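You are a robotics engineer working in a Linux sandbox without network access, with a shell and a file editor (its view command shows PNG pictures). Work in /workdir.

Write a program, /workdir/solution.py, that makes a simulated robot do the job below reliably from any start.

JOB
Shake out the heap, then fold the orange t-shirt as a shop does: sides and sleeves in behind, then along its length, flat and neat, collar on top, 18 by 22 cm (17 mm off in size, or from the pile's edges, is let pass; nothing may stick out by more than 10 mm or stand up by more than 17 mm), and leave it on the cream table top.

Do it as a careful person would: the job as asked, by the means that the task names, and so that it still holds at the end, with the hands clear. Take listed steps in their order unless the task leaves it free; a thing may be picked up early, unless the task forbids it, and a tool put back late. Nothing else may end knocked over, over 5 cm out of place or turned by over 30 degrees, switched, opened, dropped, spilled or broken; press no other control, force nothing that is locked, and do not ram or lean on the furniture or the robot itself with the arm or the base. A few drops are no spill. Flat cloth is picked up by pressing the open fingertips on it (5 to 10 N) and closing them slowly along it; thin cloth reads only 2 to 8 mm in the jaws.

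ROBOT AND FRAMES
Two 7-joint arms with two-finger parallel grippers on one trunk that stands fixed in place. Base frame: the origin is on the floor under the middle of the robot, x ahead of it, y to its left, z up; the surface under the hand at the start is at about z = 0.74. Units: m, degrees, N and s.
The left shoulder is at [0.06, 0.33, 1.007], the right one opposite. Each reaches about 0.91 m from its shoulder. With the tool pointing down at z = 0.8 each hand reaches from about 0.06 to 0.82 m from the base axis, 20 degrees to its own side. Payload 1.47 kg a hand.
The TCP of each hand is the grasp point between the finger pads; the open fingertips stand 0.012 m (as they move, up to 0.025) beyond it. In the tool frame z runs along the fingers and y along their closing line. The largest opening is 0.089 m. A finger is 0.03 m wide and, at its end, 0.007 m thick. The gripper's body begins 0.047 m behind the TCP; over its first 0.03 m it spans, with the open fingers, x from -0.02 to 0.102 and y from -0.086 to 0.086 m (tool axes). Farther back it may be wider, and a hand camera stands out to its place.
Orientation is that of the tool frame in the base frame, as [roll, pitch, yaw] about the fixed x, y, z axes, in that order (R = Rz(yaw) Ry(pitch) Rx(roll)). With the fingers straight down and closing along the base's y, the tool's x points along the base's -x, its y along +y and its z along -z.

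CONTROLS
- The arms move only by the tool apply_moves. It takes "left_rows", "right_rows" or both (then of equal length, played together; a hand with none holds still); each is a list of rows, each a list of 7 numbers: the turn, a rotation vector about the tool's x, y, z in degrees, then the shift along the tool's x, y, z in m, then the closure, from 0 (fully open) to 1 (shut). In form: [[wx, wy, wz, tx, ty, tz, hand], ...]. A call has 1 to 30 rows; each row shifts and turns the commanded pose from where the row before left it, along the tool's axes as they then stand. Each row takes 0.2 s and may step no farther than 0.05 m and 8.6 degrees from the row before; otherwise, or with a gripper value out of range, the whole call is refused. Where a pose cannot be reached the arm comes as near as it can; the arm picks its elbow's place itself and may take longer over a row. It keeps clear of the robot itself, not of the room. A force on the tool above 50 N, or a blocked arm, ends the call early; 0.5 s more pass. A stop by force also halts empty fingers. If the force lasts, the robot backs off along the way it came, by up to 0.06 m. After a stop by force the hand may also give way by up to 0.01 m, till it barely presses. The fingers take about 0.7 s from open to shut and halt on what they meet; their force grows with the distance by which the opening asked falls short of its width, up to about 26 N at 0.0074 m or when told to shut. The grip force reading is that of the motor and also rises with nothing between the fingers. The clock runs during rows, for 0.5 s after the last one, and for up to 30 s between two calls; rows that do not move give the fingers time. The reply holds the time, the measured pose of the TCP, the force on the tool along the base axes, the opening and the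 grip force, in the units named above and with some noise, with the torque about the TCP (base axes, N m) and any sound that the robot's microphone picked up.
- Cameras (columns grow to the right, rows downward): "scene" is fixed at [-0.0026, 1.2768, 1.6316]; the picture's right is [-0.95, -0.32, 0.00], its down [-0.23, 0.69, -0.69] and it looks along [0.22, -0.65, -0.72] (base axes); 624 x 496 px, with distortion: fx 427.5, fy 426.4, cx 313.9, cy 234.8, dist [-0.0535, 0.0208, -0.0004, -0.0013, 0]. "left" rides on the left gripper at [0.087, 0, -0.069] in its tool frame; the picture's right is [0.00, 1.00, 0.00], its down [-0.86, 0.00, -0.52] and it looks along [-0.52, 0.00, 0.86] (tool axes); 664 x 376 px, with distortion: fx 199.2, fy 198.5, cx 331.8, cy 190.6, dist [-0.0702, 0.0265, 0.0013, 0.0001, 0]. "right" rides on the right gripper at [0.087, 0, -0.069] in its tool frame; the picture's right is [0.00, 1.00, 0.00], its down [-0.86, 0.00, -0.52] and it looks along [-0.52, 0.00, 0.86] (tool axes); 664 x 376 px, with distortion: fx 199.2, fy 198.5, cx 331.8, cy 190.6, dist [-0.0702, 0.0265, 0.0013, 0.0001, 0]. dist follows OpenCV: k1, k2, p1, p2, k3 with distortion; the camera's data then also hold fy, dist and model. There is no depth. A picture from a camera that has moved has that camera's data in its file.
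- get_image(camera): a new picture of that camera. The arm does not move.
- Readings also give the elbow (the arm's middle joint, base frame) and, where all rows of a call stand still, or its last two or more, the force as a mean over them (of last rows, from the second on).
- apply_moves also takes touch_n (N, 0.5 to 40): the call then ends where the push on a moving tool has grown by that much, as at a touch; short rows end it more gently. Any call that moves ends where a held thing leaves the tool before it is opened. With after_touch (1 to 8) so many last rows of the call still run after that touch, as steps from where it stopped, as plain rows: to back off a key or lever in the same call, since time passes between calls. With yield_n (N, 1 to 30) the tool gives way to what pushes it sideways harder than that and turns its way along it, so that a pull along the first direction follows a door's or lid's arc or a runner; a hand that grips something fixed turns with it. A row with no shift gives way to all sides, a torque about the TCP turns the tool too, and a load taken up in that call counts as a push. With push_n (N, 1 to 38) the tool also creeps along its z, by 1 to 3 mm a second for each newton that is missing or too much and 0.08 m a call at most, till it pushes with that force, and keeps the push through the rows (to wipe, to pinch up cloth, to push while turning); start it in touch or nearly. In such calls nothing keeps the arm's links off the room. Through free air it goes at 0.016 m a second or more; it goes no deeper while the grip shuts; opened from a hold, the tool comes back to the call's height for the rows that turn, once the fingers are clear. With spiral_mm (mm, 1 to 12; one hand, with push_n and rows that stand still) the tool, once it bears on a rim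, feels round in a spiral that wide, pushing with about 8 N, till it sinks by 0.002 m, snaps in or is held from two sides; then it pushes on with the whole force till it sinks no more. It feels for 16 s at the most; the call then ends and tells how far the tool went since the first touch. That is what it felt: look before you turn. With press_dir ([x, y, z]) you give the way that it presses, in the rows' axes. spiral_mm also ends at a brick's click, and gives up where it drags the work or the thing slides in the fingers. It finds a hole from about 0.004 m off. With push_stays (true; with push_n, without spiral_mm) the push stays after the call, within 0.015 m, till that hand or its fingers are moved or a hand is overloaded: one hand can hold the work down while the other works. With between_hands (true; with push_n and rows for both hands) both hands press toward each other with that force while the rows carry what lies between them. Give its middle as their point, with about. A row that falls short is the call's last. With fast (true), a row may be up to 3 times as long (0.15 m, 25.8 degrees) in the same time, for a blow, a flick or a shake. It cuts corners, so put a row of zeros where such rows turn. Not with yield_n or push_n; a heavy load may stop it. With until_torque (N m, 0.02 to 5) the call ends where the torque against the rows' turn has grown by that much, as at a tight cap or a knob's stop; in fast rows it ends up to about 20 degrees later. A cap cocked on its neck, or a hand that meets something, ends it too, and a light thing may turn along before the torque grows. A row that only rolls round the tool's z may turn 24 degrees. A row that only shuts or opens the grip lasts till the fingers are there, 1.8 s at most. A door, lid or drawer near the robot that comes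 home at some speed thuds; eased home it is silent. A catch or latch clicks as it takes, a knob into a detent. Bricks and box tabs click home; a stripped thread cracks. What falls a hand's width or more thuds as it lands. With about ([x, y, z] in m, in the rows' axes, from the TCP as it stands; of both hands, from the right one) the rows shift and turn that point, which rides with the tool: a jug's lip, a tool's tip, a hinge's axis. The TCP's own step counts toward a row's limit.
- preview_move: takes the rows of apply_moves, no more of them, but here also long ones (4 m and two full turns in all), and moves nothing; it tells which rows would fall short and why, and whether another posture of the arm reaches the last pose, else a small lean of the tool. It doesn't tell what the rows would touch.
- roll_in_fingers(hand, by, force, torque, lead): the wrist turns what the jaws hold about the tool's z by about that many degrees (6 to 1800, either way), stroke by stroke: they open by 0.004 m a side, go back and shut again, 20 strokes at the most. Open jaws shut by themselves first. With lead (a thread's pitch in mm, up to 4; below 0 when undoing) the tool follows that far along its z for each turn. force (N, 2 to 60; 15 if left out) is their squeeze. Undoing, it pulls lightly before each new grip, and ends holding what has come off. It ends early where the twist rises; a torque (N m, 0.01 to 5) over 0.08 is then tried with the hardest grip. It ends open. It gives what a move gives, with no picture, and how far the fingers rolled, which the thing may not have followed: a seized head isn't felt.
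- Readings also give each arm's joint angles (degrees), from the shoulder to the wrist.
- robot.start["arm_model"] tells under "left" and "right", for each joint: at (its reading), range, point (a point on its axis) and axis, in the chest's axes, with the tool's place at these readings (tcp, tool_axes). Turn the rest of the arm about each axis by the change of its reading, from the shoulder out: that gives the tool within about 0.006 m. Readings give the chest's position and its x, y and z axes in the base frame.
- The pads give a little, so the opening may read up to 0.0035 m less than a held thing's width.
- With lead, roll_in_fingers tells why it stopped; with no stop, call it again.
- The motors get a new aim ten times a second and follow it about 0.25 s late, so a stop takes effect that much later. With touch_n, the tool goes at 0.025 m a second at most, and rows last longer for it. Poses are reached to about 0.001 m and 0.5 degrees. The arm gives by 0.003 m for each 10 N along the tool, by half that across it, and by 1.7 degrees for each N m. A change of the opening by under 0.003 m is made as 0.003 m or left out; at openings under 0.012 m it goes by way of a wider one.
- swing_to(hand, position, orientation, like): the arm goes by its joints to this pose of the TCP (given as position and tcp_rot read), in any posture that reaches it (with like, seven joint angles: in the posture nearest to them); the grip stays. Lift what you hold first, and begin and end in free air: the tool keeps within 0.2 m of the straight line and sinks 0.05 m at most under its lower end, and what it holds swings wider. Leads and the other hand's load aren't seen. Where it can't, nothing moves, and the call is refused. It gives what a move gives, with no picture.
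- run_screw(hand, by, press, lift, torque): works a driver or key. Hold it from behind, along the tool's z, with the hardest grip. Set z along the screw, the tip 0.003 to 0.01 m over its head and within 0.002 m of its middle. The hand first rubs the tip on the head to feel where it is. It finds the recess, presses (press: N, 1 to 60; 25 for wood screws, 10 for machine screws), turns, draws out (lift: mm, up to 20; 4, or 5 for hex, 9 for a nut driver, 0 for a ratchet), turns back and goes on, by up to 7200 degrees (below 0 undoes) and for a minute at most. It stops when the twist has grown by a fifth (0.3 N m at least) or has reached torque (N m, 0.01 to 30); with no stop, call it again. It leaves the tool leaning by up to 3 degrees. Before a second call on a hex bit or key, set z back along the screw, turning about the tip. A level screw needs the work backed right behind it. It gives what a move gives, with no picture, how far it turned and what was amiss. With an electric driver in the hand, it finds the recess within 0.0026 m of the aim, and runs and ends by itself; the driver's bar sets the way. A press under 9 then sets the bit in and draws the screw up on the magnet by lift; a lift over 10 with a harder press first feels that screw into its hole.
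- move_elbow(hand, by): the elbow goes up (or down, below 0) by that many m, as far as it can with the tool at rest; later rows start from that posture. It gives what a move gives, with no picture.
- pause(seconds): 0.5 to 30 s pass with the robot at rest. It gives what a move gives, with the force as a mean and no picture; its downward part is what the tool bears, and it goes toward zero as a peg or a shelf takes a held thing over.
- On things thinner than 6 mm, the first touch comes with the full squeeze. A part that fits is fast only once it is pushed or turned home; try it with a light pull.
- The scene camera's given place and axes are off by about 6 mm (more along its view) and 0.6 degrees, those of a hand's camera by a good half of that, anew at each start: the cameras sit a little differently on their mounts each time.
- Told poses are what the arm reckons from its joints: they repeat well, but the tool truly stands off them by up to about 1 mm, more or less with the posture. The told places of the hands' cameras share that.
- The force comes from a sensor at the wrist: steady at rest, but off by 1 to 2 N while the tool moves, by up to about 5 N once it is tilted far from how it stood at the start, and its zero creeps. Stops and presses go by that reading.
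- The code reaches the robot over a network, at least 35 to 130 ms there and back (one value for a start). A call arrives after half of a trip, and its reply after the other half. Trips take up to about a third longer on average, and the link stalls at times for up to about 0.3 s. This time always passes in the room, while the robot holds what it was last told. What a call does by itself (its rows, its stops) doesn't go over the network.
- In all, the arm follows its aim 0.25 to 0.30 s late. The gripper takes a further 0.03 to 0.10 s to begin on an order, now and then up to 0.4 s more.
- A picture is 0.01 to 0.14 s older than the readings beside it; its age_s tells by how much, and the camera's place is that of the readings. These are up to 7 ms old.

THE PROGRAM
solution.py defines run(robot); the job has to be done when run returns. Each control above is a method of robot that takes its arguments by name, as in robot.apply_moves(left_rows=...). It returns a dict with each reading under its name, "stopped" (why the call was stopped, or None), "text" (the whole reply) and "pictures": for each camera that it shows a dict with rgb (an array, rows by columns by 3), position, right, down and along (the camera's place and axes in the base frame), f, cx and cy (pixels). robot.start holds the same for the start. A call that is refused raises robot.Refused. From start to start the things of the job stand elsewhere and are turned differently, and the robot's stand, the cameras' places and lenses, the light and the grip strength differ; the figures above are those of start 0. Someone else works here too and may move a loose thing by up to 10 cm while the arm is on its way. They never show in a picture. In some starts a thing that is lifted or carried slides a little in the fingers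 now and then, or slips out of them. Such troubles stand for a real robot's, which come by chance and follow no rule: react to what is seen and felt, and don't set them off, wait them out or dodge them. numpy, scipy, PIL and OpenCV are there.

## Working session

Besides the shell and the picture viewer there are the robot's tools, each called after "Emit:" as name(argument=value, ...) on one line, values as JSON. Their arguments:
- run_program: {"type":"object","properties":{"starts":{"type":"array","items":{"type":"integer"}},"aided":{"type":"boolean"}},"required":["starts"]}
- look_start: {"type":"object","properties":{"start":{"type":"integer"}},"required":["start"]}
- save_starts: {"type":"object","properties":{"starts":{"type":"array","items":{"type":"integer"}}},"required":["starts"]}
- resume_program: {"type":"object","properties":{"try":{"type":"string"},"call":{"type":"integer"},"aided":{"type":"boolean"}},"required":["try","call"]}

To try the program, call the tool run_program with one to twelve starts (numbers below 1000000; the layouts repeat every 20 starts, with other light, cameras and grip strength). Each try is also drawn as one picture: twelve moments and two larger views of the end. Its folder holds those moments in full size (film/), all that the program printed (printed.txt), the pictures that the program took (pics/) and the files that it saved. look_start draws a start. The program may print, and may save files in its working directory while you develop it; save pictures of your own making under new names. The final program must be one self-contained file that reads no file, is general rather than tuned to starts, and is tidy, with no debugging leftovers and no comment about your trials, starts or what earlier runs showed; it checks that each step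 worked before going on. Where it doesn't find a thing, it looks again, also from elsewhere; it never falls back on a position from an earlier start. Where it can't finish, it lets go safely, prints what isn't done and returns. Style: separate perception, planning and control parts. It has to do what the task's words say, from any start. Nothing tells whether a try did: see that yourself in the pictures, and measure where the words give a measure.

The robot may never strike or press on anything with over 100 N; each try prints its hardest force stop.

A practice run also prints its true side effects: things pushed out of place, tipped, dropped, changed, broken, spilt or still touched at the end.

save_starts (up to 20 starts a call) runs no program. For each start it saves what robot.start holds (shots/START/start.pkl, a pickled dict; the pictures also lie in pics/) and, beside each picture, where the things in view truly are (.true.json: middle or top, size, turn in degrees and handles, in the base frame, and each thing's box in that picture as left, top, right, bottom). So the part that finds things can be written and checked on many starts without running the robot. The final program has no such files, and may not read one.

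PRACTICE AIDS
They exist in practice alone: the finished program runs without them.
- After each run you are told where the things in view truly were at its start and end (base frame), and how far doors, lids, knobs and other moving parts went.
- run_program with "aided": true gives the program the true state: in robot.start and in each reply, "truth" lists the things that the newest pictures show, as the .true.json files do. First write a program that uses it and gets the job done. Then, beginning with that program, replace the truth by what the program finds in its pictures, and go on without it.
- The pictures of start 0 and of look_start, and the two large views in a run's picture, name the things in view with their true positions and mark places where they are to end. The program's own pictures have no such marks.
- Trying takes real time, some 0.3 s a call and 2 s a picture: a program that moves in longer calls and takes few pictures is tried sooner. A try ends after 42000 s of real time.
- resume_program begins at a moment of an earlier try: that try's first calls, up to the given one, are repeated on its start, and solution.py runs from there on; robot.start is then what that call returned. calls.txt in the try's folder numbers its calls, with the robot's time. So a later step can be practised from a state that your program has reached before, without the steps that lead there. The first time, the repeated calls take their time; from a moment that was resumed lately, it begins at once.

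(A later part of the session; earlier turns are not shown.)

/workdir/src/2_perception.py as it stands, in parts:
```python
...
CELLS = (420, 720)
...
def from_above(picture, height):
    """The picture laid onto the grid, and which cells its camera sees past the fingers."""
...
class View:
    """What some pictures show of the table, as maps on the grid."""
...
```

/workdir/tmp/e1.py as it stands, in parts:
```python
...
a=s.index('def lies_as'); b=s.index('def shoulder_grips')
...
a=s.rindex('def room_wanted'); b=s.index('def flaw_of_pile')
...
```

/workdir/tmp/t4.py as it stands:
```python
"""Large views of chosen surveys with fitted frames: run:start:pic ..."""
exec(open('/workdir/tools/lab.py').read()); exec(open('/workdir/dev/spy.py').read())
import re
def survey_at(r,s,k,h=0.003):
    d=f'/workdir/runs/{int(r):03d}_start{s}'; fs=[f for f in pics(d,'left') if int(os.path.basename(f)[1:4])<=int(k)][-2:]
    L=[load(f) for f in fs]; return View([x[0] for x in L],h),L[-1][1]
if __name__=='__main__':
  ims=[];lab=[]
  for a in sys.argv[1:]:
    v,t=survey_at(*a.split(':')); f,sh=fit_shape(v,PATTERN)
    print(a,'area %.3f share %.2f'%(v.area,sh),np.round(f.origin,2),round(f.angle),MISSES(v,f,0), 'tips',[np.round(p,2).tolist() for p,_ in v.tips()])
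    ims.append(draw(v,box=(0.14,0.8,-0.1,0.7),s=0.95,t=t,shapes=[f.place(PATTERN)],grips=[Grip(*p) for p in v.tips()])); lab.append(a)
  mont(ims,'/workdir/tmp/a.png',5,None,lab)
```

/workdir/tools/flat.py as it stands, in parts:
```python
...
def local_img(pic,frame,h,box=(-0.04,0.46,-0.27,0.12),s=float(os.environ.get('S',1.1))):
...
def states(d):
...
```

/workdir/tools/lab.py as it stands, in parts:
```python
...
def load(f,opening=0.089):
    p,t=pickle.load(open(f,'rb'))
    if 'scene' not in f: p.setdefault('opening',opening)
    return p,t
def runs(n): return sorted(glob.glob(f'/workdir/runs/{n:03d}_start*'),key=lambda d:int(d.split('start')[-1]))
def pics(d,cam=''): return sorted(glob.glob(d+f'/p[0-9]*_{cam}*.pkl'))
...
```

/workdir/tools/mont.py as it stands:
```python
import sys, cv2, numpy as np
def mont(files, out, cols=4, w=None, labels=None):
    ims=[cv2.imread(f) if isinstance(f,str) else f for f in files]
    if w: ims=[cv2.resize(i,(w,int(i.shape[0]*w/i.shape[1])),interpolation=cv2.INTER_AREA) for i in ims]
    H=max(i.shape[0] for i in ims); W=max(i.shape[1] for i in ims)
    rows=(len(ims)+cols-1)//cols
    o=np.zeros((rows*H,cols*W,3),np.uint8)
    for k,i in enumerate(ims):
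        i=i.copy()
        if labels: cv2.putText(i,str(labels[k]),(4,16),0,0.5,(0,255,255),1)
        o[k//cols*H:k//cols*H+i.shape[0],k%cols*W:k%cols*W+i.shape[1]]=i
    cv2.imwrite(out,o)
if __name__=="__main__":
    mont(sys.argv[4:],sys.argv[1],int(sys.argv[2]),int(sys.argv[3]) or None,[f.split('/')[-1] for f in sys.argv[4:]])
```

```bash
cd /workdir && cat tools/states.py tools/pile.py tools/stereo.py tmp/t20.py; python3 tmp/t20.py 35
```

```text
"""Montage of every survey of a run: python3 tools/states.py run [starts...]"""
exec(open('/workdir/tools/lab.py').read())
import re
ims=[];lab=[];COLS=int(os.environ.get('COLS',8)); S=float(os.environ.get('S',0.48))
for d in runs(int(sys.argv[1])):
    no=d.split('start')[-1]
    if len(sys.argv)>2 and no not in sys.argv[2:]: continue
    lines=open(d+'/log.txt').read().split('\n'); last=[]
    for i,l in enumerate(lines):
        m=re.match(r'(\d+) pic left',l)
        if m: last.append(int(m[1]))
        if l.startswith('## state'):
            nxt=' '.join(''.join(x[3:].split()[:3])[:13] for x in lines[i+1:i+4] if x.startswith('## '))
            nxt=nxt.replace('Frame','').replace('sidelay','').replace('fold?','F').replace('(origin=','').replace('(o','').replace('(','')
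            L=[load(d+f'/p{k:03d}_left.pkl') for k in last[-2:]]
            class V: pictures=[l[0] for l in L]
            ims.append(draw(V,box=(0.14,0.84,-0.15,0.68),s=S,t=L[-1][1])); lab.append(f'{no}@{last[-1]} {nxt}')
    while len(ims)%COLS: ims.append(np.zeros_like(ims[0])); lab.append('')
mont(ims,'/workdir/tmp/a.png',COLS,None,lab)
"""Strip and pile views: pile.py run starts"""
exec(open('/workdir/tools/lab.py').read())
import re
ims=[];lab=[]
for d in runs(int(sys.argv[1])):
    no=d.split('start')[-1]
    if len(sys.argv)>2 and no not in sys.argv[2:]: continue
    lines=open(d+'/log.txt').read().split('\n'); last=[]; strip=None
    for i,l in enumerate(lines):
        m=re.match(r'(\d+) pic left',l)
        if m: last.append(int(m[1]))
        if l.startswith('## back'): strip=last[-2:]
        if l.startswith('## pile'):
            L=[load(d+f'/p{k:03d}_left.pkl') for k in strip]
            class V: pictures=[x[0] for x in L]
            a=draw(V,box=(0.2,0.53,-0.13,0.4),s=1.9,t=L[-1][1],height=0.01); ims.append(a); lab.append(f'{no} strip top {L[-1][1] and L[-1][1]["top_z"]}')
            for k in last[-2:]:
                p,t=load(d+f'/p{k:03d}_left.pkl'); im=np.asarray(p['rgb'])[:,:,::-1][:314,80:584]; ims.append(cv2.resize(np.ascontiguousarray(im),a.shape[1::-1])); lab.append(f'{no}@{k} top {t and t["top_z"]} {l[8:]}')
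            p,t=load(d+f'/p{last[-3]:03d}_left.pkl')
            class V: pictures=[p]
            c=np.array(t['centre'][:2]) if t else np.array([0.35,0.02])
            b=draw(V,box=(c[0]-0.13,c[0]+0.13,c[1]-0.2,c[1]+0.2),s=2.4,t=t,height=0.025); ims.append(cv2.resize(b,a.shape[1::-1])); lab.append('')
mont(ims,'/workdir/tmp/a.png',4,None,lab)
"""Height maps from the last two left pictures: stereo.py run starts"""
exec(open('/workdir/tools/lab.py').read())
def heights(pair, centre):
    g = centre + 0.001*np.moveaxis(np.mgrid[-140:140, -150:150], 0, -1)
    hs = np.arange(-0.004, 0.07, 0.001); cost=[]
    def hp(p):
        im=np.log(np.asarray(p['rgb'],np.float32).sum(2)+20); return im
    ims=[hp(p) for p in pair]
    for h in hs:
        w=[cv2.remap(im,*project(p,g,h),cv2.INTER_CUBIC) for im,p in zip(ims,pair)]
        w=[cv2.GaussianBlur(a,(0,0),0.8)-cv2.GaussianBlur(a,(0,0),4) for a in w]
        B=lambda a:cv2.GaussianBlur(a,(0,0),6)
        cost.append(B(w[0]*w[1])/np.sqrt(B(w[0]**2)*B(w[1]**2)+1e-12))
    cost=np.array(cost); best=cost.argmax(0)
    rgb=cv2.remap(np.asarray(pair[0]['rgb']),*project(pair[0],g,0.028),cv2.INTER_CUBIC)
    return hs[best],cost.max(0),rgb
if __name__=='__main__':
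  ims=[];lab=[]
  for d in runs(int(sys.argv[1])):
    no=d.split('start')[-1]
    if no not in sys.argv[2:]: continue
    L=[load(f) for f in pics(d,'left')[-2:]]; t=L[-1][1]
    H,C,rgb=heights([x[0] for x in L],np.array(t['centre'][:2]))
    r=rgb.astype(float); m=ndimage.binary_erosion(ndimage.binary_fill_holes(largest(r[...,0]-r[...,1]>0.17*(r[...,0]+r[...,1]))),iterations=6)&(C>0.5)
    print(no,t['top_z'],'pcts',np.round(np.percentile(H[m],[5,25,50,75,95,99]),3),'cover',round(m.sum()/1e6,4))
    col=cv2.applyColorMap(np.clip(H/0.05*255,0,255).astype(np.uint8),cv2.COLORMAP_JET); col[C<0.5]=0
    ims+= [rgb[...,::-1].copy(),col]; lab+=[f'{no} {t["top_z"]}','']
  mont(ims,'/workdir/tmp/a.png',6,None,lab)
exec(open('/workdir/tools/flat.py').read().split("if __name__")[0])
for d in runs(int(sys.argv[1])):
    no=d.split('start')[-1]
    for k,f,ok,ks in states(d)[:6]:
        L=[load(d+f'/p{j:03d}_left.pkl') for j in ks]; t=L[-1][1]
        if not t: continue
        v=View([x[0] for x in L],(0,0.004,0.005,0.018)[k])
        def s(q): return '(%4.0f %4.0f %2.0f)'%(*(1000*f.local(q[:2])),1000*(q[2]-.74))
        C=t['own_corners']; hem=sorted(C[:2],key=lambda q:f.local(q[:2])[1]); 
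        along,inward=f.axes
        e=[1000*f.local(v.edge(f.place([x,-0.15 if k==1 else -0.09]),-inward))[1] for x in (0.014,0.05,0.1,0.2,0.3,0.38)]
        n=[1000*f.local(v.edge(f.place([x,0.09]),inward))[1] for x in (0.014,0.05,0.1,0.2,0.3,0.38)]
        print(no,k,int(ok),ks[0],'hem',*map(s,hem),'slv',*map(s,C[2:]),'far',np.int32(e),'near',np.int32(n),t['top_z'])
40 1 0 129 hem (  -4 -134  2) (   4   41  7) slv ( 333    6  6) ( 282 -182  1) far [-153 -154 -155 -154 -189 -129] near [84 83 85 86 90 88] 0.769
41 1 1 87 hem (   0 -153  2) (   4   31 18) slv ( 343  -68 11) ( 333 -220 10) far [-162 -159 -158 -154 -189 -145] near [88 86 86 87 86 85] 0.768
41 2 1 101 hem (   5  -44 10) (   4   34 18) slv ( 335  -61 11) ( 328   43 17) far [-91 -93 -91 -90 -87 -86] near [91 91 89 92 88 83] 0.782
41 2 1 114 hem (   3  -43 10) (   2   35 18) slv ( 336  -61 11) ( 327   42 17) far [-90 -92 -92 -89 -86 -86] near [92 91 90 92 88 84] 0.782
41 3 1 136 hem (   5  -40 10) (  10   40 15) slv ( 103  -53 23) ( 106  -53  8) far [-83 -88 -92 -95 -89 -89] near [89 91 88 90 90 90] 0.78
42 1 0 69 hem (   0 -134  2) (   8   20  7) slv ( 326   -8 12) ( 274 -145  1) far [-154 -155 -155 -153 -182 -118] near [82 83 85 87 87 88] 0.774
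42 1 0 86 hem (   5 -141  2) (   8    7  7) slv ( 321   -4 12) ( 275 -137  1) far [-160 -158 -155 -150 -174 -111] near [72 75 82 90 88 81] 0.774
42 1 1 104 hem (  -2 -137  2) (  12   22  6) slv ( 335  -10 14) ( 301 -213  1) far [-155 -157 -158 -153 -189 -148] near [83 85 86 86 89 88] 0.773
42 2 1 120 hem (   6  -45 19) (  19    9  6) slv ( 338  -25 12) ( 322   38 11) far [-89 -90 -90 -85 -81 -85] near [69 71 72 76 86 87] 0.78
42 2 0 131 hem (   5  -46 20) (  15    7  6) slv ( 337  -24 12) ( 320   39 11) far [-90 -90 -91 -84 -79 -85] near [69 72 72 78 85 88] 0.78
42 1 0 144 hem (  14  -32 18) (  25   15  8) slv ( 339  -17 12) ( 324   47 11) far [-150 -150 -150 -150 -150 -150] near [81 85 92 89 93 80] 0.778
43 1 1 75 hem (   1 -150  2) (   9   18 15) slv ( 343  -58 13) ( 328 -235  5) far [-157 -158 -158 -154 -189 -159] near [91 87 82 84 86 90] 0.763
43 2 1 91 hem (  -2  -43 16) (   8   18 14) slv ( 340  -54 12) ( 332   50 17) far [-87 -87 -87 -83 -84 -86] near [91 88 83 83 85 86] 0.768
43 2 1 100 hem (  -2  -42 14) (   7   17 13) slv ( 340  -54 12) ( 330   50 17) far [-87 -87 -88 -83 -84 -85] near [90 86 84 82 86 86] 0.768
43 3 1 122 hem (   7  -41 10) (  15   15  7) slv (  82  -60 15) (  82  -30  9) far [-83 -87 -87 -87 -90 -90] near [86 90 88 86 89 89] 0.778
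45 1 1 72 hem (   1 -150  3) (   3   36  8) slv ( 338  -67 13) ( 329 -232  1) far [-161 -163 -161 -158 -189 -161] near [93 93 91 86 87 89] 0.761
45 2 1 88 hem (   2  -39 10) (   3   32  8) slv ( 341  -62 18) ( 333   47 18) far [-91 -92 -90 -83 -85 -89] near [90 89 89 86 87 87] 0.77
45 2 1 101 hem (   2  -41 -19) (   1   33 -10) slv ( 333  -63 18) ( 323   46 19) far [-85 -89 -90 -85 -85 -90] near [84 88 88 85 86 86] 0.77
45 3 1 123 hem (  -5  -21 10) (  -0   42  7) slv (  85  -49 19) (  62  -55 10) far [-80 -81 -84 -90 -90 -90] near [99 97 93 85 89 89] 0.78
47 1 1 96 hem (   2 -156  2) (   5   31 18) slv ( 323   54  5) ( 325 -231  1) far [-162 -162 -162 -160 -189 -162] near [95 97 89 88 88 91] 0.77
47 2 1 112 hem (   3  -26 24) (   5   24 18) slv ( 321   51  5) ( 329   47 19) far [-84 -86 -89 -87 -84 -85] near [90 91 84 85 85 86] 0.772
47 2 1 121 hem (  -1  -23 -11) (   2   24 -7) slv ( 317   51  5) ( 323   47 19) far [-79 -85 -89 -87 -84 -83] near [78 90 86 85 87 87] 0.771
47 3 1 143 hem (  -7   -4 12) (  -0   35 17) slv ( 120   51 22) (  90  -41  9) far [-69 -72 -76 -89 -89 -89] near [100 100  96  89  90  90] 0.779
48 1 1 69 hem (   2 -149  6) (   3   29  7) slv ( 331  -44 14) ( 332 -240  3) far [-156 -157 -157 -158 -189 -161] near [86 88 87 89 88 87] 0.768
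48 2 1 85 hem (   1  -27 17) (   8   30  8) slv ( 328  -27 11) ( 327   54 17) far [-86 -86 -88 -89 -89 -88] near [86 88 87 87 89 88] 0.776
50 1 1 72 hem (   2 -135  2) (   7   47  8) slv ( 343  -53  5) ( 311 -231  1) far [-167 -165 -161 -155 -189 -153] near [90 92 90 88 87 88] 0.771
50 2 1 88 hem (   3  -48  9) (   9   42  8) slv ( 340  -56  5) ( 324   51 18) far [-88 -87 -82 -81 -78 -82] near [85 86 85 86 85 87] 0.78
50 2 1 97 hem (   3  -50  9) (   8   40  8) slv ( 340  -56  5) ( 325   51 16) far [-89 -87 -82 -79 -76 -81] near [85 87 85 86 86 89] 0.779
50 3 1 119 hem (   4  -49  8) (  11   44  8) slv (  97  -45 32) ( 104  -47 14) far [-86 -84 -84 -81 -89 -90] near [80 87 92 84 90 89] 0.784
53 1 1 97 hem (  -1 -159 12) (   3   37 18) slv ( 343  -37 14) ( 333 -238  8) far [-158 -155 -155 -155 -189 -163] near [91 85 84 84 90 94] 0.765
53 2 1 113 hem (   2  -30 16) (   7   39 18) slv ( 339  -37 13) ( 329   52 17) far [-87 -89 -88 -87 -85 -90] near [94 86 86 83 89 88] 0.779
53 2 1 122 hem (   1  -30 16) (   6   39 18) slv ( 341  -38 13) ( 329   52 17) far [-88 -88 -88 -86 -85 -88] near [94 87 87 84 88 88] 0.779
53 3 1 144 hem (  12  -38 15) (  15   33 16) slv ( 102  -20 25) ( 101  -68  8) far [-90 -90 -89 -82 -89 -89] near [83 91 94 94 90 90] 0.784
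54 1 1 66 hem (   5 -148  2) (   6   27  9) slv ( 353  -51  8) ( 324 -230  1) far [-155 -160 -158 -160 -189 -156] near [87 87 89 90 82 90] 0.767
54 2 1 82 hem (   9  -30 15) (   9   22  9) slv ( 352  -51  8) ( 338   47 23) far [-85 -85 -85 -85 -81 -89] near [84 85 84 85 83 88] 0.77
54 2 1 91 hem (   8  -33 15) (   8   20  9) slv ( 352  -50  8) ( 338   48 23) far [-86 -86 -84 -84 -80 -89] near [84 84 85 86 83 89] 0.769
54 3 1 113 hem (  -5  -38 15) ( -12    8  6) slv (  68  -31 25) (  90 -102  1) far [-93 -87 -96 -89 -89 -89] near [84 91 95 90 90 89] 0.779
57 1 1 70 hem (  -6 -139  2) (  12   16  6) slv ( 357  -34  7) ( 320 -237  4) far [-157 -156 -155 -156 -189 -162] near [ 79  81  84  86  89 100] 0.769
57 2 1 84 hem (  -7  -53 13) (  15   22  6) slv ( 353  -33  5) ( 326   46 16) far [-91 -92 -92 -88 -88 -95] near [90 87 89 89 92 94] 0.779
57 2 1 95 hem (  -6  -50 13) (  15   23  6) slv ( 355  -34  5) ( 327   45 16) far [-88 -90 -91 -88 -88 -93] near [87 89 91 89 91 94] 0.779
57 3 1 119 hem ( -18  -51 17) (   5   27  6) slv (  90   69  9) ( 121  -22  5) far [ -91 -109 -105  -89  -89  -89] near [ 91 104 104  81  90  90] 0.792
```

```bash
cd /workdir && cat tools/lab.py; cat tools/flat.py; ls runs/035_start41 | head -80; cat runs/035_start41/printed.txt | tail -30
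```

```text
import sys,glob,pickle,json,os; sys.path[:0]=['/workdir','/workdir/tools']
import numpy as np, cv2
for f in sorted(glob.glob('/workdir/src/[123]_*.py')): exec(open(f).read())
from mont import mont
def load(f,opening=0.089):
    p,t=pickle.load(open(f,'rb'))
    if 'scene' not in f: p.setdefault('opening',opening)
    return p,t
def runs(n): return sorted(glob.glob(f'/workdir/runs/{n:03d}_start*'),key=lambda d:int(d.split('start')[-1]))
def pics(d,cam=''): return sorted(glob.glob(d+f'/p[0-9]*_{cam}*.pkl'))
BOX=(0.14,0.82,-0.15,0.72)
def px(xy,box=BOX,s=1.0): return ((np.asarray(xy)-[box[0],box[2]])/CELL*s)[...,::-1].round().astype(np.int32)
def draw(view,box=BOX,s=1.0,t=None,shapes=(),grips=(),foreign=False,height=0.003):
    acc=np.zeros((*CELLS,3)); W=np.zeros(CELLS)
    for p in view.pictures:
        rgb,seen=from_above(p,height); w=np.minimum(ndimage.distance_transform_edt(seen),10)*(1e-3 if W.any() else 1)
        acc+=w[...,None]*rgb[...,::-1]*(170/np.percentile(rgb[seen].max(1),60)); W+=w
    im=np.clip(acc/np.maximum(W,1e-9)[...,None],0,255).astype(np.uint8)
    if foreign: im[view.to_border<0]=(im[view.to_border<0]*0.5+[60,0,60]).astype(np.uint8)
    a=((np.array([box[0],box[2]])-CORNER)/CELL).round().astype(int); b=((np.array([box[1],box[3]])-CORNER)/CELL).round().astype(int)
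    im=cv2.resize(im[a[0]:b[0],a[1]:b[1]],None,fx=s,fy=s,interpolation=cv2.INTER_AREA if s<1 else cv2.INTER_CUBIC).copy()
    if t:
        for k,q in enumerate(t['own_corners']+[t['neck']]):
            cv2.circle(im,tuple(px(q[:2],box,s).tolist()),3,[(255,0,0),(255,0,0),(0,200,0),(0,200,0),(255,0,255)][k],1)
    for sh in shapes: cv2.polylines(im,[px(sh,box,s)],True,(255,255,0),1)
    for g in grips: cv2.line(im,tuple(px(g.edge,box,s).tolist()),tuple(px(g.point,box,s).tolist()),(0,0,0),2)
    return im
"""Hub, strip before and after the slide, and pile in the shirt's frame: flat.py run starts"""
exec(open('/workdir/tools/lab.py').read())
import re
def local_img(pic,frame,h,box=(-0.04,0.46,-0.27,0.12),s=float(os.environ.get('S',1.1))):
    a=np.arange(box[0],box[1],0.001/s); b=np.arange(box[3],box[2],-0.001/s)
    L=np.stack(np.meshgrid(a,b),-1); g=frame.place(L)
    im=cv2.remap(np.asarray(pic['rgb']),*project(pic,g,h),cv2.INTER_CUBIC)[...,::-1].astype(float)
    im=np.clip(im*200/np.percentile(im[...,2],60),0,255).astype(np.uint8).copy()
    def P(p): return (int((p[0]-box[0])*1000*s),int((box[3]-p[1])*1000*s))
    for y in (-0.09,0,0.09): cv2.line(im,P((box[0],y)),P((box[1],y)),(255,255,0),1)
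    for x in (0,0.2165,0.433): cv2.line(im,P((x,box[2])),P((x,box[3])),(255,255,0),1)
    return im
def states(d):
    out=[];last=[]
    for l in open(d+'/log.txt'):
        m=re.match(r'(\d+) pic left',l)
        if m: last.append(int(m[1]))
        m=re.match(r'## fold\? (\d) Frame\(origin=array\(\[\s*(\S+)\s*,\s*(\S+?)\s*\]\), angle=(\S+?)\) \S+ (\w+)',l)
        if m: out.append((int(m[1]),Frame(np.array([float(m[2]),float(m[3])]),float(m[4])),m[5]=='True',last[-2:]))
        if l.startswith('## pile'): out.append((3,out[-1][1],True,last[-2:]))
        m=re.match(r'## back (\S+)',l)
        if m: out[-1]=out[-1]; back=float(m[1])
        if l.startswith('## pile'): out[-1]=(3,Frame(out[-1][1].place([back,0]),out[-1][1].angle),True,last[-2:])
    return out
if __name__=='__main__':
  ims=[];lab=[]
  for d in runs(int(sys.argv[1])):
    no=d.split('start')[-1]
    if len(sys.argv)>2 and no not in sys.argv[2:]: continue
    S=[s for s in states(d) if s[2]]
    if not S or S[-1][0]!=3: continue
    for k,f,_,ks in S[-4:]:
        p,t=load(d+f'/p{ks[0]:03d}_left.pkl')
        im=local_img(p,f,(0,0.004,0.008,0.02)[k],box=(-0.04,0.46,-0.12,0.12) if k>1 else (-0.04,0.46,-0.27,0.12))
        if k==1: im=cv2.resize(im,None,fx=0.24/0.39,fy=0.24/0.39)
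        ims.append(im); lab.append(f'{no}@{ks[0]} {t and t["top_z"]}')
  H=max(i.shape[0] for i in ims); W=max(i.shape[1] for i in ims)
  ims=[cv2.copyMakeBorder(i,0,H-i.shape[0],0,W-i.shape[1],0) for i in ims]
  mont(ims,'/workdir/tmp/a.png',4,None,lab)
calls.txt
film
film.png
log.txt
p001_scene.pkl
p004_left.pkl
p008_left.pkl
p010_left.pkl
p017_right.pkl
p022_right.pkl
p035_left.pkl
p037_left.pkl
p040_left.pkl
p041_right.pkl
p052_left.pkl
p054_left.pkl
p056_left.pkl
p058_left.pkl
p061_left.pkl
p062_right.pkl
p073_left.pkl
p075_left.pkl
p078_left.pkl
p079_right.pkl
p087_left.pkl
p089_left.pkl
p092_left.pkl
p093_right.pkl
p101_left.pkl
p105_left.pkl
p114_left.pkl
p116_left.pkl
p122_left.pkl
p123_right.pkl
p127_left.pkl
p128_right.pkl
p131_left.pkl
p132_right.pkl
p136_left.pkl
p138_left.pkl
p140_left.pkl
p142_left.pkl
p144_left.pkl
pics
printed.txt
solution.py
```

```bash
cd /workdir && COLS=10 S=0.42 python3 tools/states.py 35 40 42 48 55
```

```text
(no output)
```

View /workdir/tmp/a.png

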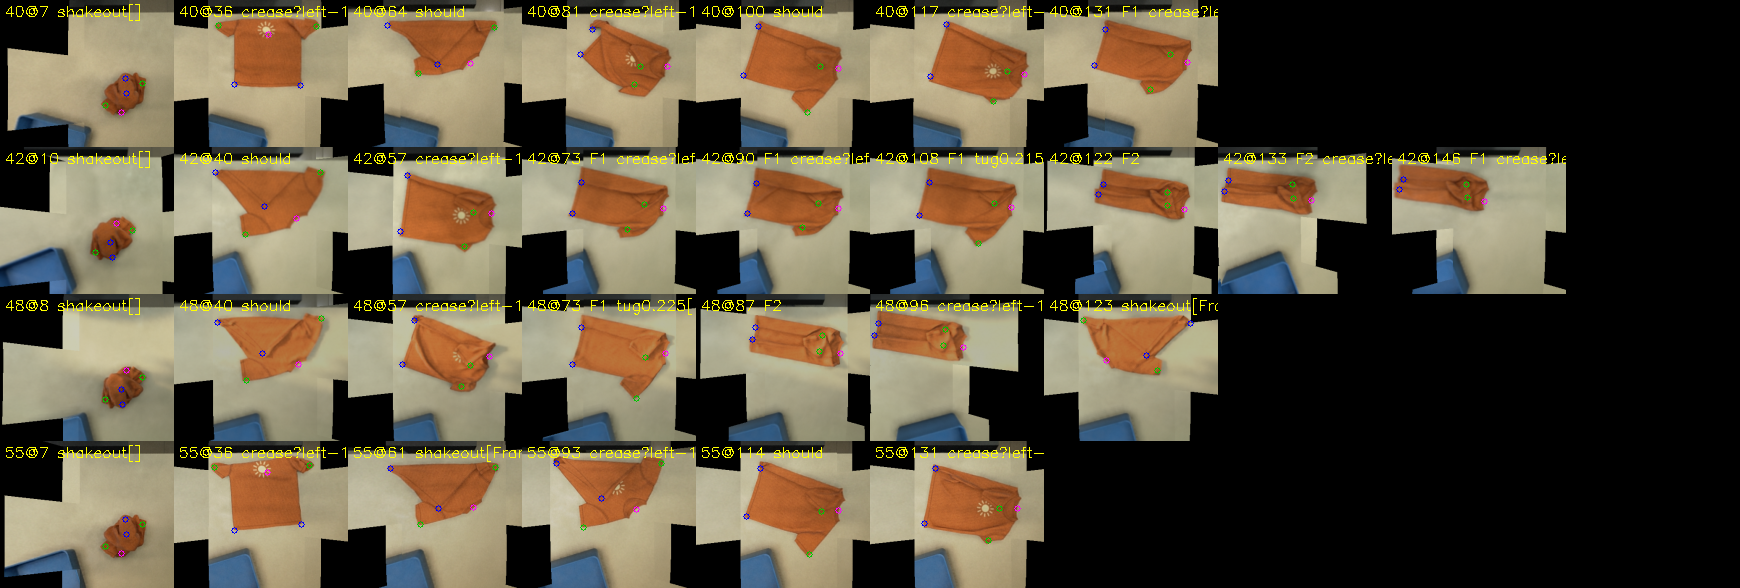

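```bash
cd /workdir && grep '##' runs/035_start48/log.txt | cut -c1-200; echo; grep '##' runs/035_start42/log.txt | cut -c1-220; echo;  grep '##' runs/035_start40/log.txt | cut -c1-220; echo; grep '##' runs/035_start55/log.txt | cut -c1-220; cat tools/big.py
```

```text
## state () 0.028 False the shirt is not folded
## shake out [] 0.028016 0
## state () 0.1003 False the shirt is not folded
## side lay shoulder Frame(origin=array([0.388, 0.12 ]), angle=np.float64(75.0)) 0.07
## state (0,) 0.0962 True the shirt is not folded
## crease? left -1 False 0.004
## crease? right -1 False 0.016
## side lay crease Frame(origin=array([0.33, 0.11]), angle=np.float64(77.0)) 0.1
## state (1,) 0.1089 False the shirt is not folded
## fold? 1 Frame(origin=array([0.32670228, 0.12057543]), angle=77.52640619940793) 1.0 True hem8 collar15 fold+3 seam-2 slv-5 sh-4 exc16
## tug 0.225 [ 0.002 -0.006]
## state (2, 1) 0.0736 False the shirt is not folded
## fold? 2 Frame(origin=array([0.32731974, 0.11911405]), angle=79.60387396454945) 1.0 True hem10 collar17 fold+4 fold-4 exc20
## state (2,) 0.0739 True the shirt is not folded
## crease? left -1 False 0.016
## crease? right -1 False 0.06
## crease? left -1 False 0.016
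## crease? right -1 False 0.06
## shake out [Frame(origin=array([ 0.37733992, -0.13188551]), angle=80.98713992596021), Frame(origin=array([ 0.37733992, -0.13188551]), angle=80.98713992596021)] 0.073852 0
## state () 0.0905 False the shirt is not folded
## shake out [Frame(origin=array([0.14189956, 0.44469328]), angle=-45.146572376027805)] 0.09050799999999999 0

## state () 0.029 False the shirt is not folded
## shake out [] 0.02904 0
## state () 0.1072 False the shirt is not folded
## side lay shoulder Frame(origin=array([0.388, 0.12 ]), angle=np.float64(75.0)) 0.07
## state (0,) 0.1148 True the shirt is not folded
## crease? left -1 False 0.005
## crease? right -1 False 0.006
## side lay crease Frame(origin=array([0.33, 0.11]), angle=np.float64(77.0)) 0.1
## state (1,) 0.1009 False the shirt is not folded
## fold? 1 Frame(origin=array([0.32381419, 0.11821464]), angle=76.07410393627082) 1.0 False hem4 collar16 fold+7 seam-8 slv-70 sh-23 exc50
## crease? left 1 True 0.008
## crease? right 1 True 0.004
## side lay crease Frame(origin=array([0.33, 0.11]), angle=np.float64(77.0)) 0.1
## mishap stopped in row 6 (left hand): the force on the tool passed its limit at 50 N (the readings are from after the stop); the commanded pose is now the measured one
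## state (1,) 0.0983 False the shirt is not folded
## fold? 1 Frame(origin=array([0.31679916, 0.12493603]), angle=74.6102486597958) 1.0 False hem9 collar19 fold+18 seam-11 slv-77 sh-28 exc52
## crease? left 1 True 0.014
## crease? right 1 True 0.005
## side lay crease Frame(origin=array([0.33, 0.11]), angle=np.float64(77.0)) 0.1
## state (1,) 0.1074 False the shirt is not folded
## fold? 1 Frame(origin=array([0.3283708 , 0.11314306]), angle=78.0051767937697) 1.12 True hem5 collar4 fold+7 seam-6 slv-32 sh-6 exc26
## tug 0.215 [ 0.024 -0.02 ]
## state (2, 1) 0.069 False the shirt is not folded
## fold? 2 Frame(origin=array([0.32023279, 0.11278113]), angle=77.485279298823) 1.12 True hem16 collar11 fold+18 fold-10 exc20
## state (2,) 0.0694 False the shirt is not folded
## fold? 2 Frame(origin=array([ 0.30143359, -0.11908612]), angle=80.05455733648934) 1.12 False hem13 collar11 fold+20 fold-11 exc21
## crease? left 1 True 0.009
## crease? right 1 True 0.01
## side lay crease Frame(origin=array([0.33, 0.11]), angle=np.float64(77.0)) 0.1
## mishap stopped in row 6 (left hand): the force on the tool passed its limit at 69 N (the readings are from after the stop); the commanded pose is now the measured one
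## state (1,) 0.0684 False the shirt is not folded
## fold? 1 Frame(origin=array([ 0.3048503 , -0.12447421]), angle=80.02272647702716) 1.12 False hem10 collar18 fold+11 seam-92 slv-169 sh-83 exc100
## crease? left 1 True 0.01
## crease? right 1 True 0.013
## side lay crease Frame(origin=array([0.33, 0.11]), angle=np.float64(77.0)) 0.1

## state () 0.0286 False the shirt is not folded
## shake out [] 0.028612 0
## state () 0.1124 True the shirt is not folded
## crease? left -1 False 0.017
## crease? right -1 False 0.004
## diagonal Frame(origin=array([0.54806073, 0.2955091 ]), angle=179.95689370751282)
## state () 0.0863 False the shirt is not folded
## side lay shoulder Frame(origin=array([0.388, 0.12 ]), angle=np.float64(75.0)) 0.07
## state (0,) 0.0903 True the shirt is not folded
## crease? left -1 False 0.007
## crease? right -1 False 0.035
## side lay shoulder Frame(origin=array([0.388, 0.12 ]), angle=np.float64(75.0)) 0.07
## state (0,) 0.1179 False the shirt is not folded
## side lay shoulder Frame(origin=array([0.388, 0.12 ]), angle=np.float64(75.0)) 0.07
## state (0,) 0.1142 True the shirt is not folded
## crease? left -1 False 0.003
## crease? right -1 False 0.002
## side lay crease Frame(origin=array([0.33, 0.11]), angle=np.float64(77.0)) 0.1
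## state (1,) 0.1027 False the shirt is not folded
## fold? 1 Frame(origin=array([0.31901974, 0.12541246]), angle=75.46934843073976) 1.0 False hem5 collar12 fold+7 seam-7 slv-54 sh-17 exc41
## crease? left 1 True 0.006
## crease? right 1 True 0.004
## side lay crease Frame(origin=array([0.33, 0.11]), angle=np.float64(77.0)) 0.1

## state () 0.0299 False the shirt is not folded
## shake out [] 0.029868 0
## state () 0.1101 True the shirt is not folded
## crease? left -1 False 0.017
## crease? right -1 False 0.002
## diagonal Frame(origin=array([0.55256441, 0.29488277]), angle=-175.2211283301055)
## state () 0.0945 False the shirt is not folded
## shake out [Frame(origin=array([0.12392948, 0.16998852]), angle=38.892614366284675)] 0.094488 0
## state () 0.1076 True the shirt is not folded
## crease? left -1 False 0.004
## crease? right -1 False 0.057
## side lay shoulder Frame(origin=array([0.388, 0.12 ]), angle=np.float64(75.0)) 0.07
## state (0,) 0.1199 False the shirt is not folded
## side lay shoulder Frame(origin=array([0.388, 0.12 ]), angle=np.float64(75.0)) 0.07
## state (0,) 0.1184 True the shirt is not folded
## crease? left -1 False 0.006
## crease? right -1 False 0.003
## side lay crease Frame(origin=array([0.33, 0.11]), angle=np.float64(77.0)) 0.1
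"""Large views: run:start:pic ..."""
exec(open('/workdir/tmp/t4.py').read().split("if __name__")[0])
ims=[];lab=[]
for a in sys.argv[1:]:
    v,t=survey_at(*a.split(':'))
    ims.append(draw(v,box=(0.18,0.72,0.0,0.62),s=float(os.environ.get('S',1.55)),t=t)); lab.append(a+' top %s'%(t and t['top_z']))
mont(ims,'/workdir/tmp/a.png',int(os.environ.get('COLS',4)),None,lab)
```

```bash
cd /workdir && cat > tmp/t30.py <<'E'
exec(open('/workdir/tools/lab.py').read())
fs=[f for f in pics('/workdir/runs/035_start48','left') if 90<int(f.split('/p')[-1][:3])<97]
print(fs)
L=[load(f)[0] for f in fs]
v=View(L,0.005)
ims=[np.asarray(p['rgb'])[...,::-1].copy() for p in L]
m=np.zeros((*CELLS,3),np.uint8); m[v.cloth]=(0,100,255); m[v.cloth&~v.orange]=255
ims.append(cv2.resize(m[:188,:332],(664,376),interpolation=cv2.INTER_NEAREST))
for p in L:
    rgb,seen=from_above(p,0.005); ims.append(cv2.resize(np.uint8(rgb[:188,:332,::-1]),(664,376)))
mont(ims,'/workdir/tmp/a.png',3,None,['']*5)
E
python3 tmp/t30.py; sed -n '/^7[5-9] /p;/^13[5-9] /p' runs/035_start42/log.txt | cut -c1-330
```

```text
['/workdir/runs/035_start48/p094_left.pkl', '/workdir/runs/035_start48/p096_left.pkl']
75 apply 4r 7/2.1 t140.5 r[0.251,0.17,0.882] F0.0 w69.6 q[32,22,42,109,-18,55,5] e[0.17,-0.22,1.26] 
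76 pic left [[0.454, 0.086, 0.742], [0.306, 0.131, 0.747], [0.41, 0.433, 0.752], [0.53, 0.349, 0.741]] [0.43, 0.522, 0.742] 0.774 0.68
77 pic right [[0.454, 0.086, 0.742], [0.306, 0.131, 0.747], [0.41, 0.433, 0.752], [0.53, 0.349, 0.741]] [0.43, 0.522, 0.742] 0.774 0.68
78 apply 3r 68/2.5 t143.0 l[0.33,0.515,0.763] F0.1 w69.9 q[-57,0,22,158,0,22,43] e[0.1,0.36,1.3] r[0.251,0.168,0.763] F2.6 w69.9 q[38,35,34,112,-29,41,12] e[0.2,-0.18,1.22] 
79 apply 8r 93/1.7 t144.7 l[0.35,0.513,0.767] F4.6 w7.0 q[-55,2,23,155,-2,23,46] e[0.11,0.36,1.3] r[0.272,0.166,0.768] F5.5 w7.8 q[36,35,33,111,-28,42,9] e[0.21,-0.19,1.22] stopped in row 6 (left hand): the force on the tool passed its limit at 50 N (the readings stops so far: 1, the hardest at 50 N
135 apply 3r 3/1.1 t238.0 r[0.238,-0.072,0.881] F0.1 w70.3 q[40,-25,16,155,9,49,-30] e[-0.01,-0.37,1.29]  stops so far: 1, the hardest at 50 N
136 pic left [[0.348, -0.122, 0.76], [0.297, -0.103, 0.746], [0.383, 0.209, 0.752], [0.318, 0.203, 0.751]] [0.394, 0.291, 0.742] 0.78 0.47
137 pic right [[0.348, -0.122, 0.76], [0.297, -0.103, 0.746], [0.383, 0.209, 0.752], [0.318, 0.203, 0.751]] [0.394, 0.291, 0.742] 0.78 0.47
138 apply 3r 17/1.6 t239.6 l[0.283,0.281,0.763] F0.3 w69.9 q[-1,-19,19,177,17,22,80] e[0.01,0.31,1.3] r[0.238,-0.073,0.764] F1.5 w70.7 q[37,-3,19,162,2,21,-25] e[0.08,-0.29,1.3]  stops so far: 1, the hardest at 50 N
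139 apply 8r 83/1.7 t241.3 l[0.304,0.275,0.767] F7.5 w11.8 q[-3,-16,20,173,14,22,81] e[0.03,0.31,1.3] r[0.257,-0.074,0.769] F4.7 w6.3 q[36,-2,17,160,1,22,-27] e[0.08,-0.3,1.3] stopped in row 6 (left hand): the force on the tool passed its limit at 69 N (the readings stops so far: 2, the hardest at 69 N
```

View /workdir/tmp/a.png

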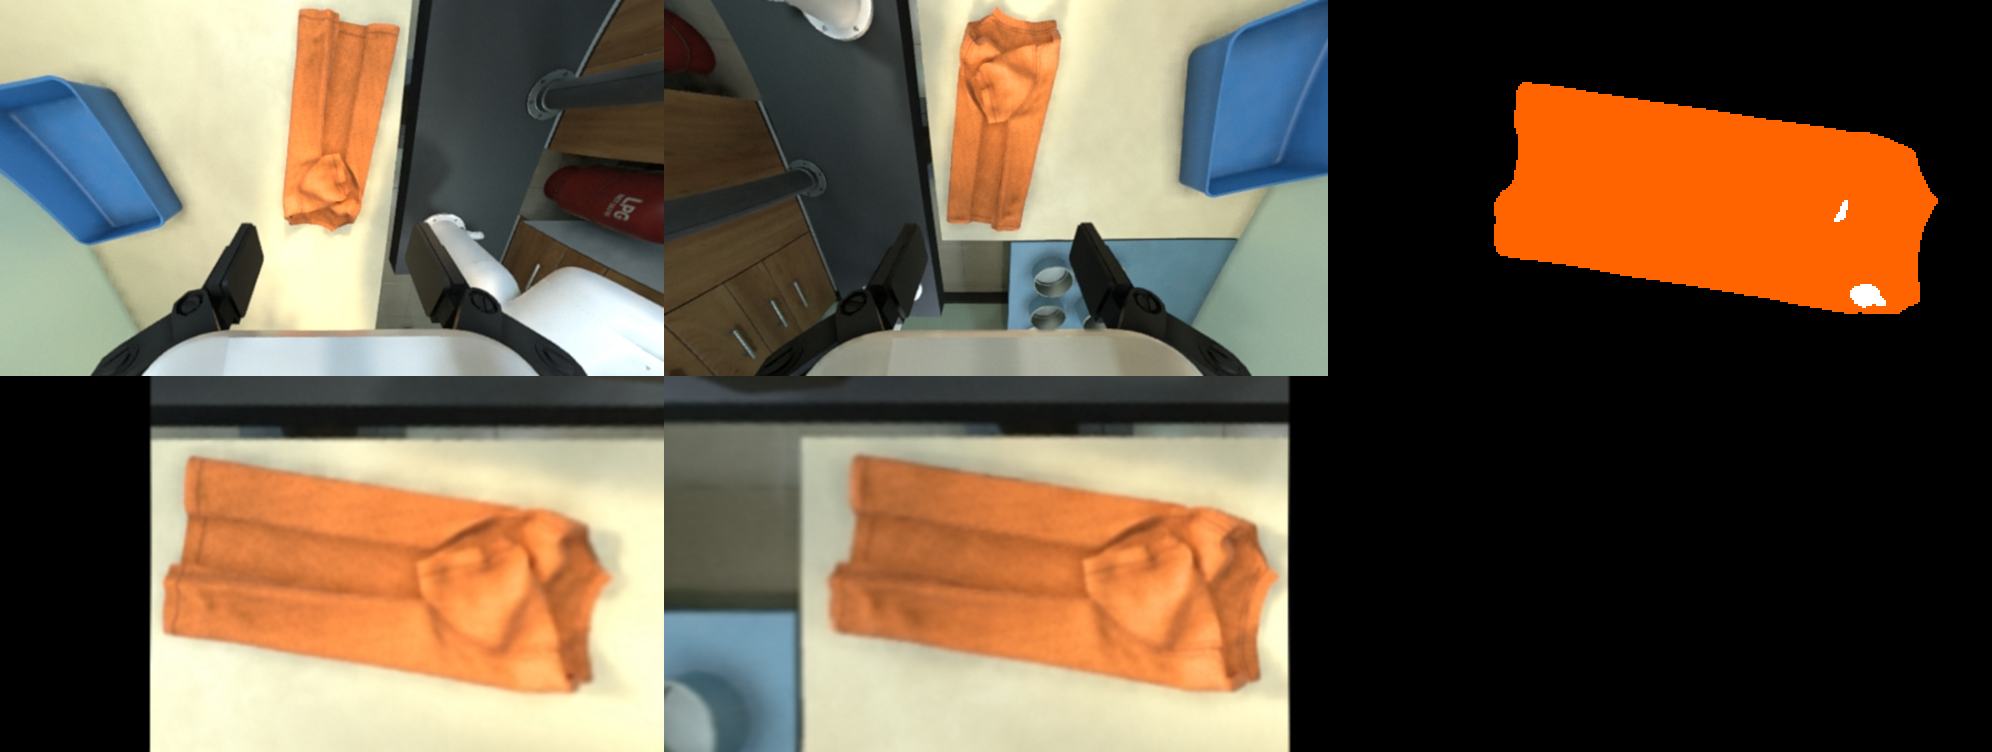

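```bash
cd /workdir && cat > tools/pile2.py <<'E'
"""Strip, hand pictures before smoothing, and pile: pile2.py run starts"""
exec(open('/workdir/tools/flat.py').read().split("if __name__")[0])
ims=[];lab=[]
for d in runs(int(sys.argv[1])):
    no=d.split('start')[-1]
    if len(sys.argv)>2 and no not in sys.argv[2:]: continue
    S=states(d)
    for n,s in enumerate(S):
        if s[0]!=3: continue
        _,f,_,ks=S[n-1]; p,t=load(d+f'/p{ks[0]:03d}_left.pkl')
        a=local_img(p,f,0.008,box=(-0.03,0.45,-0.13,0.13),s=1.15); ims.append(a); lab.append(f'{no}@{ks[0]} {t and t["top_z"]}')
        f=s[1]; row=[]
        fs=[x for x in pics(d) if int(x.split('/p')[-1][:3])<s[3][0]]
        for x in fs[-2:]+[d+f'/p{k:03d}_left.pkl' for k in s[3]]:
            p,t=load(x); row.append((local_img(p,f,0.025,box=(-0.05,0.26,-0.13,0.13),s=1.15),t))
        ims.append(np.hstack([r[0] for r in row])); lab.append(' '.join(str(r[1] and r[1]['top_z']) for r in row))
rows=[np.hstack(ims[k:k+2]) for k in range(0,len(ims),2)]
mont(rows,'/workdir/tmp/a.png',1,None,[' | '.join(lab[k:k+2]) for k in range(0,len(ims),2)])
E
python3 tools/pile2.py 35 41 43 45 47
```

```text
(no output)
```

View /workdir/tmp/a.png

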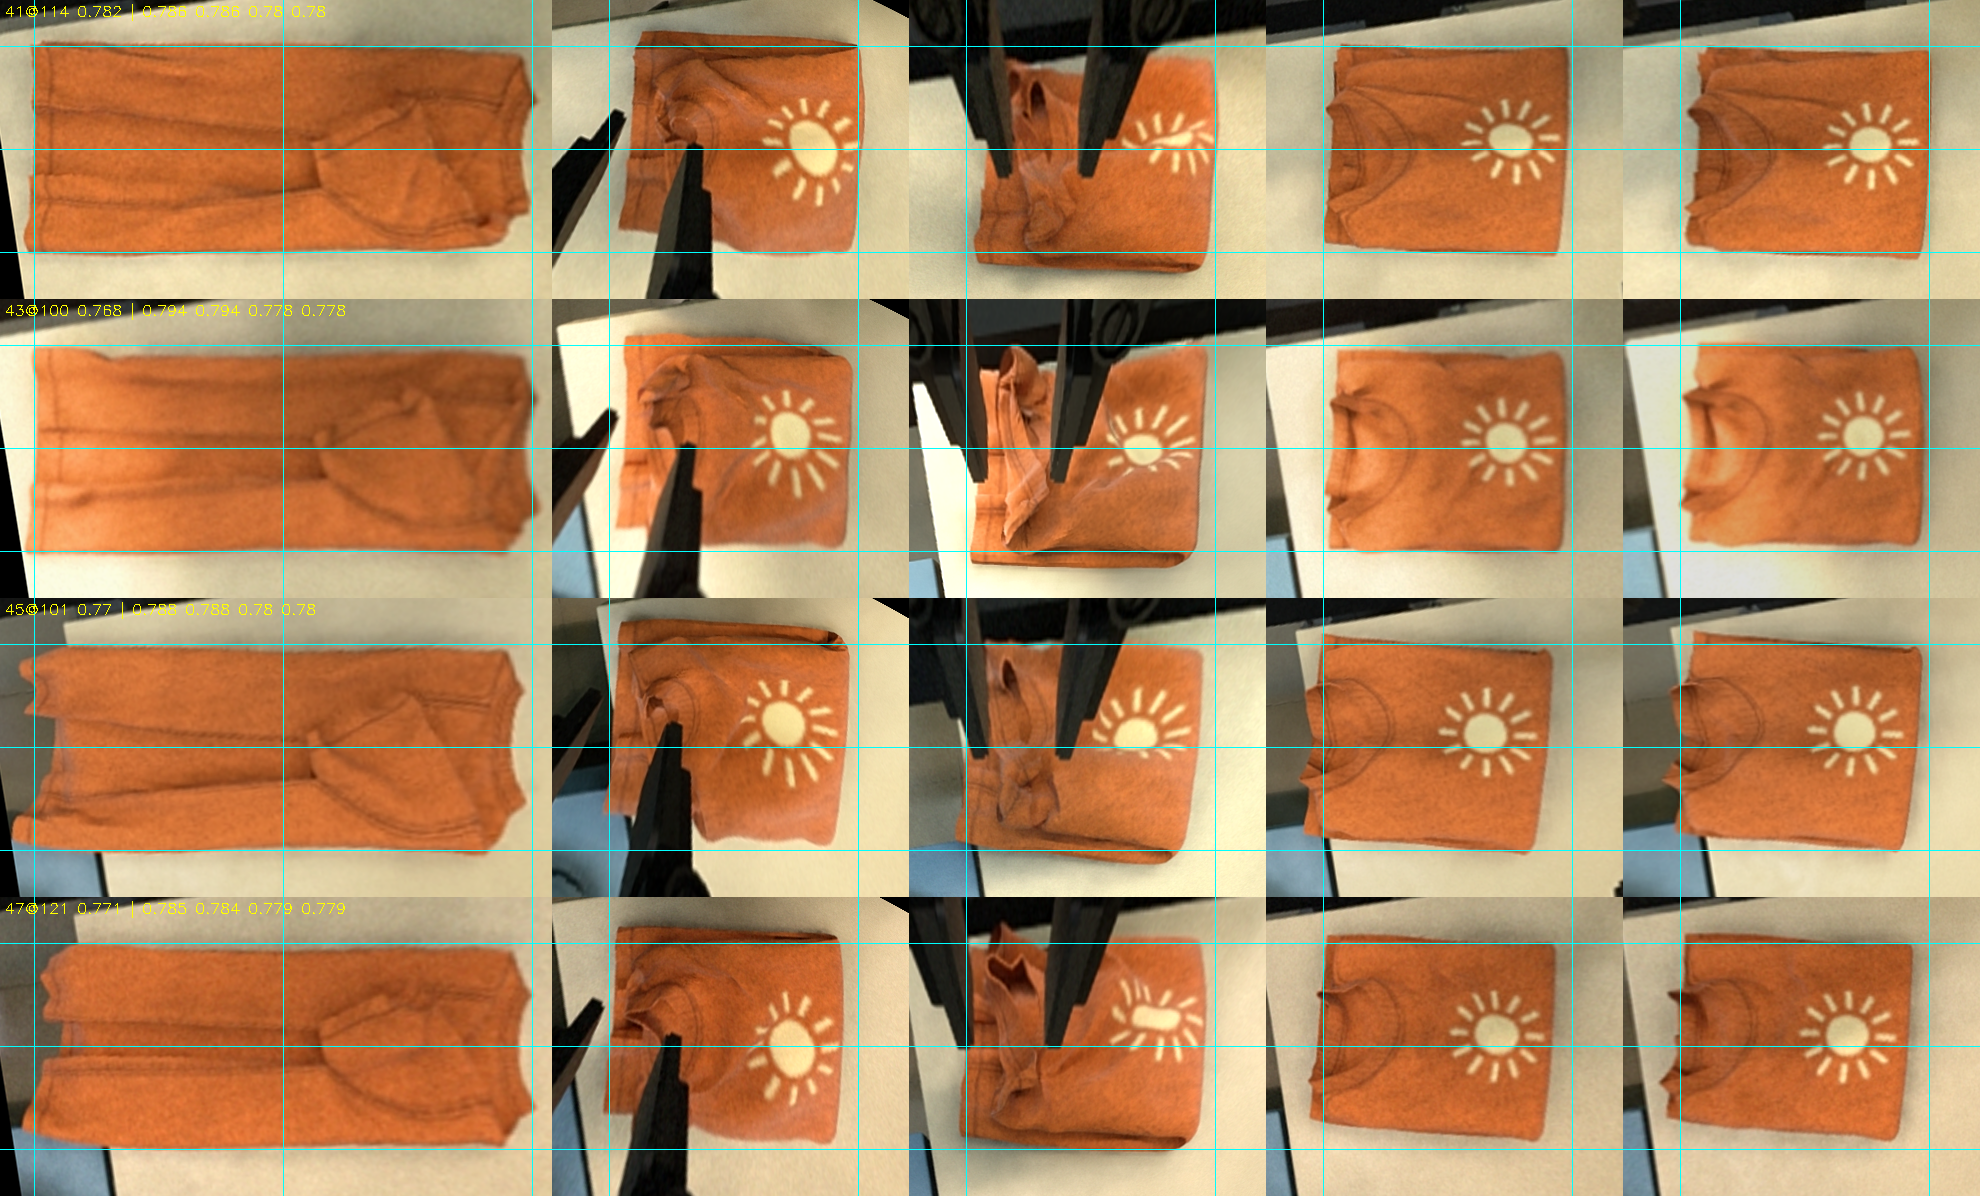

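```bash
cd /workdir && python3 tools/pile2.py 35 50 53 54 57; grep -H -E '## (back|hem|pile)' runs/035_start*/log.txt | cut -c10-100
```

```text
start41/log.txt:## back 0.0
start41/log.txt:## hem left [ 0.004  -0.0009]
start41/log.txt:## hem right [ 0.0022 -0.0009]
start41/log.txt:## pile 0.185 0.213 0.004 0.013
start43/log.txt:## back 0.0
start43/log.txt:## hem left [ 0.0065 -0.0033]
start43/log.txt:## hem right [-0.0008 -0.0033]
start43/log.txt:## pile 0.179 0.211 0.003 0.009
start45/log.txt:## back 0.055
start45/log.txt:## hem left [-0.011   0.0086]
start45/log.txt:## hem right [-0.0138  0.0086]
start45/log.txt:## pile 0.18 0.219 0.004 0.016
start47/log.txt:## back 0.1
start47/log.txt:## hem left [-0.011   0.0095]
start47/log.txt:## hem right [-0.0188  0.0095]
start47/log.txt:## pile 0.176 0.213 0.005 0.011
start50/log.txt:## back 0.005
start50/log.txt:## hem left [ 0.0002 -0.0017]
start50/log.txt:## hem right [-0.0025 -0.0017]
start50/log.txt:## pile 0.182 0.213 0.005 0.013
start53/log.txt:## back 0.0
start53/log.txt:## hem left [ 0.0092 -0.0005]
start53/log.txt:## hem right [ 0.0035 -0.0005]
start53/log.txt:## pile 0.184 0.212 0.008 0.008
start54/log.txt:## back 0.015
start54/log.txt:## hem left [-0.011  0.001]
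start54/log.txt:## hem right [-0.0088  0.001 ]
start54/log.txt:## pile 0.196 0.206 0.011 -0.006
start57/log.txt:## back 0.045
start57/log.txt:## hem left [-0.0053  0.002 ]
start57/log.txt:## hem right [-0.0265  0.002 ]
start57/log.txt:## pile 0.217 0.219 0.004 0.012
```

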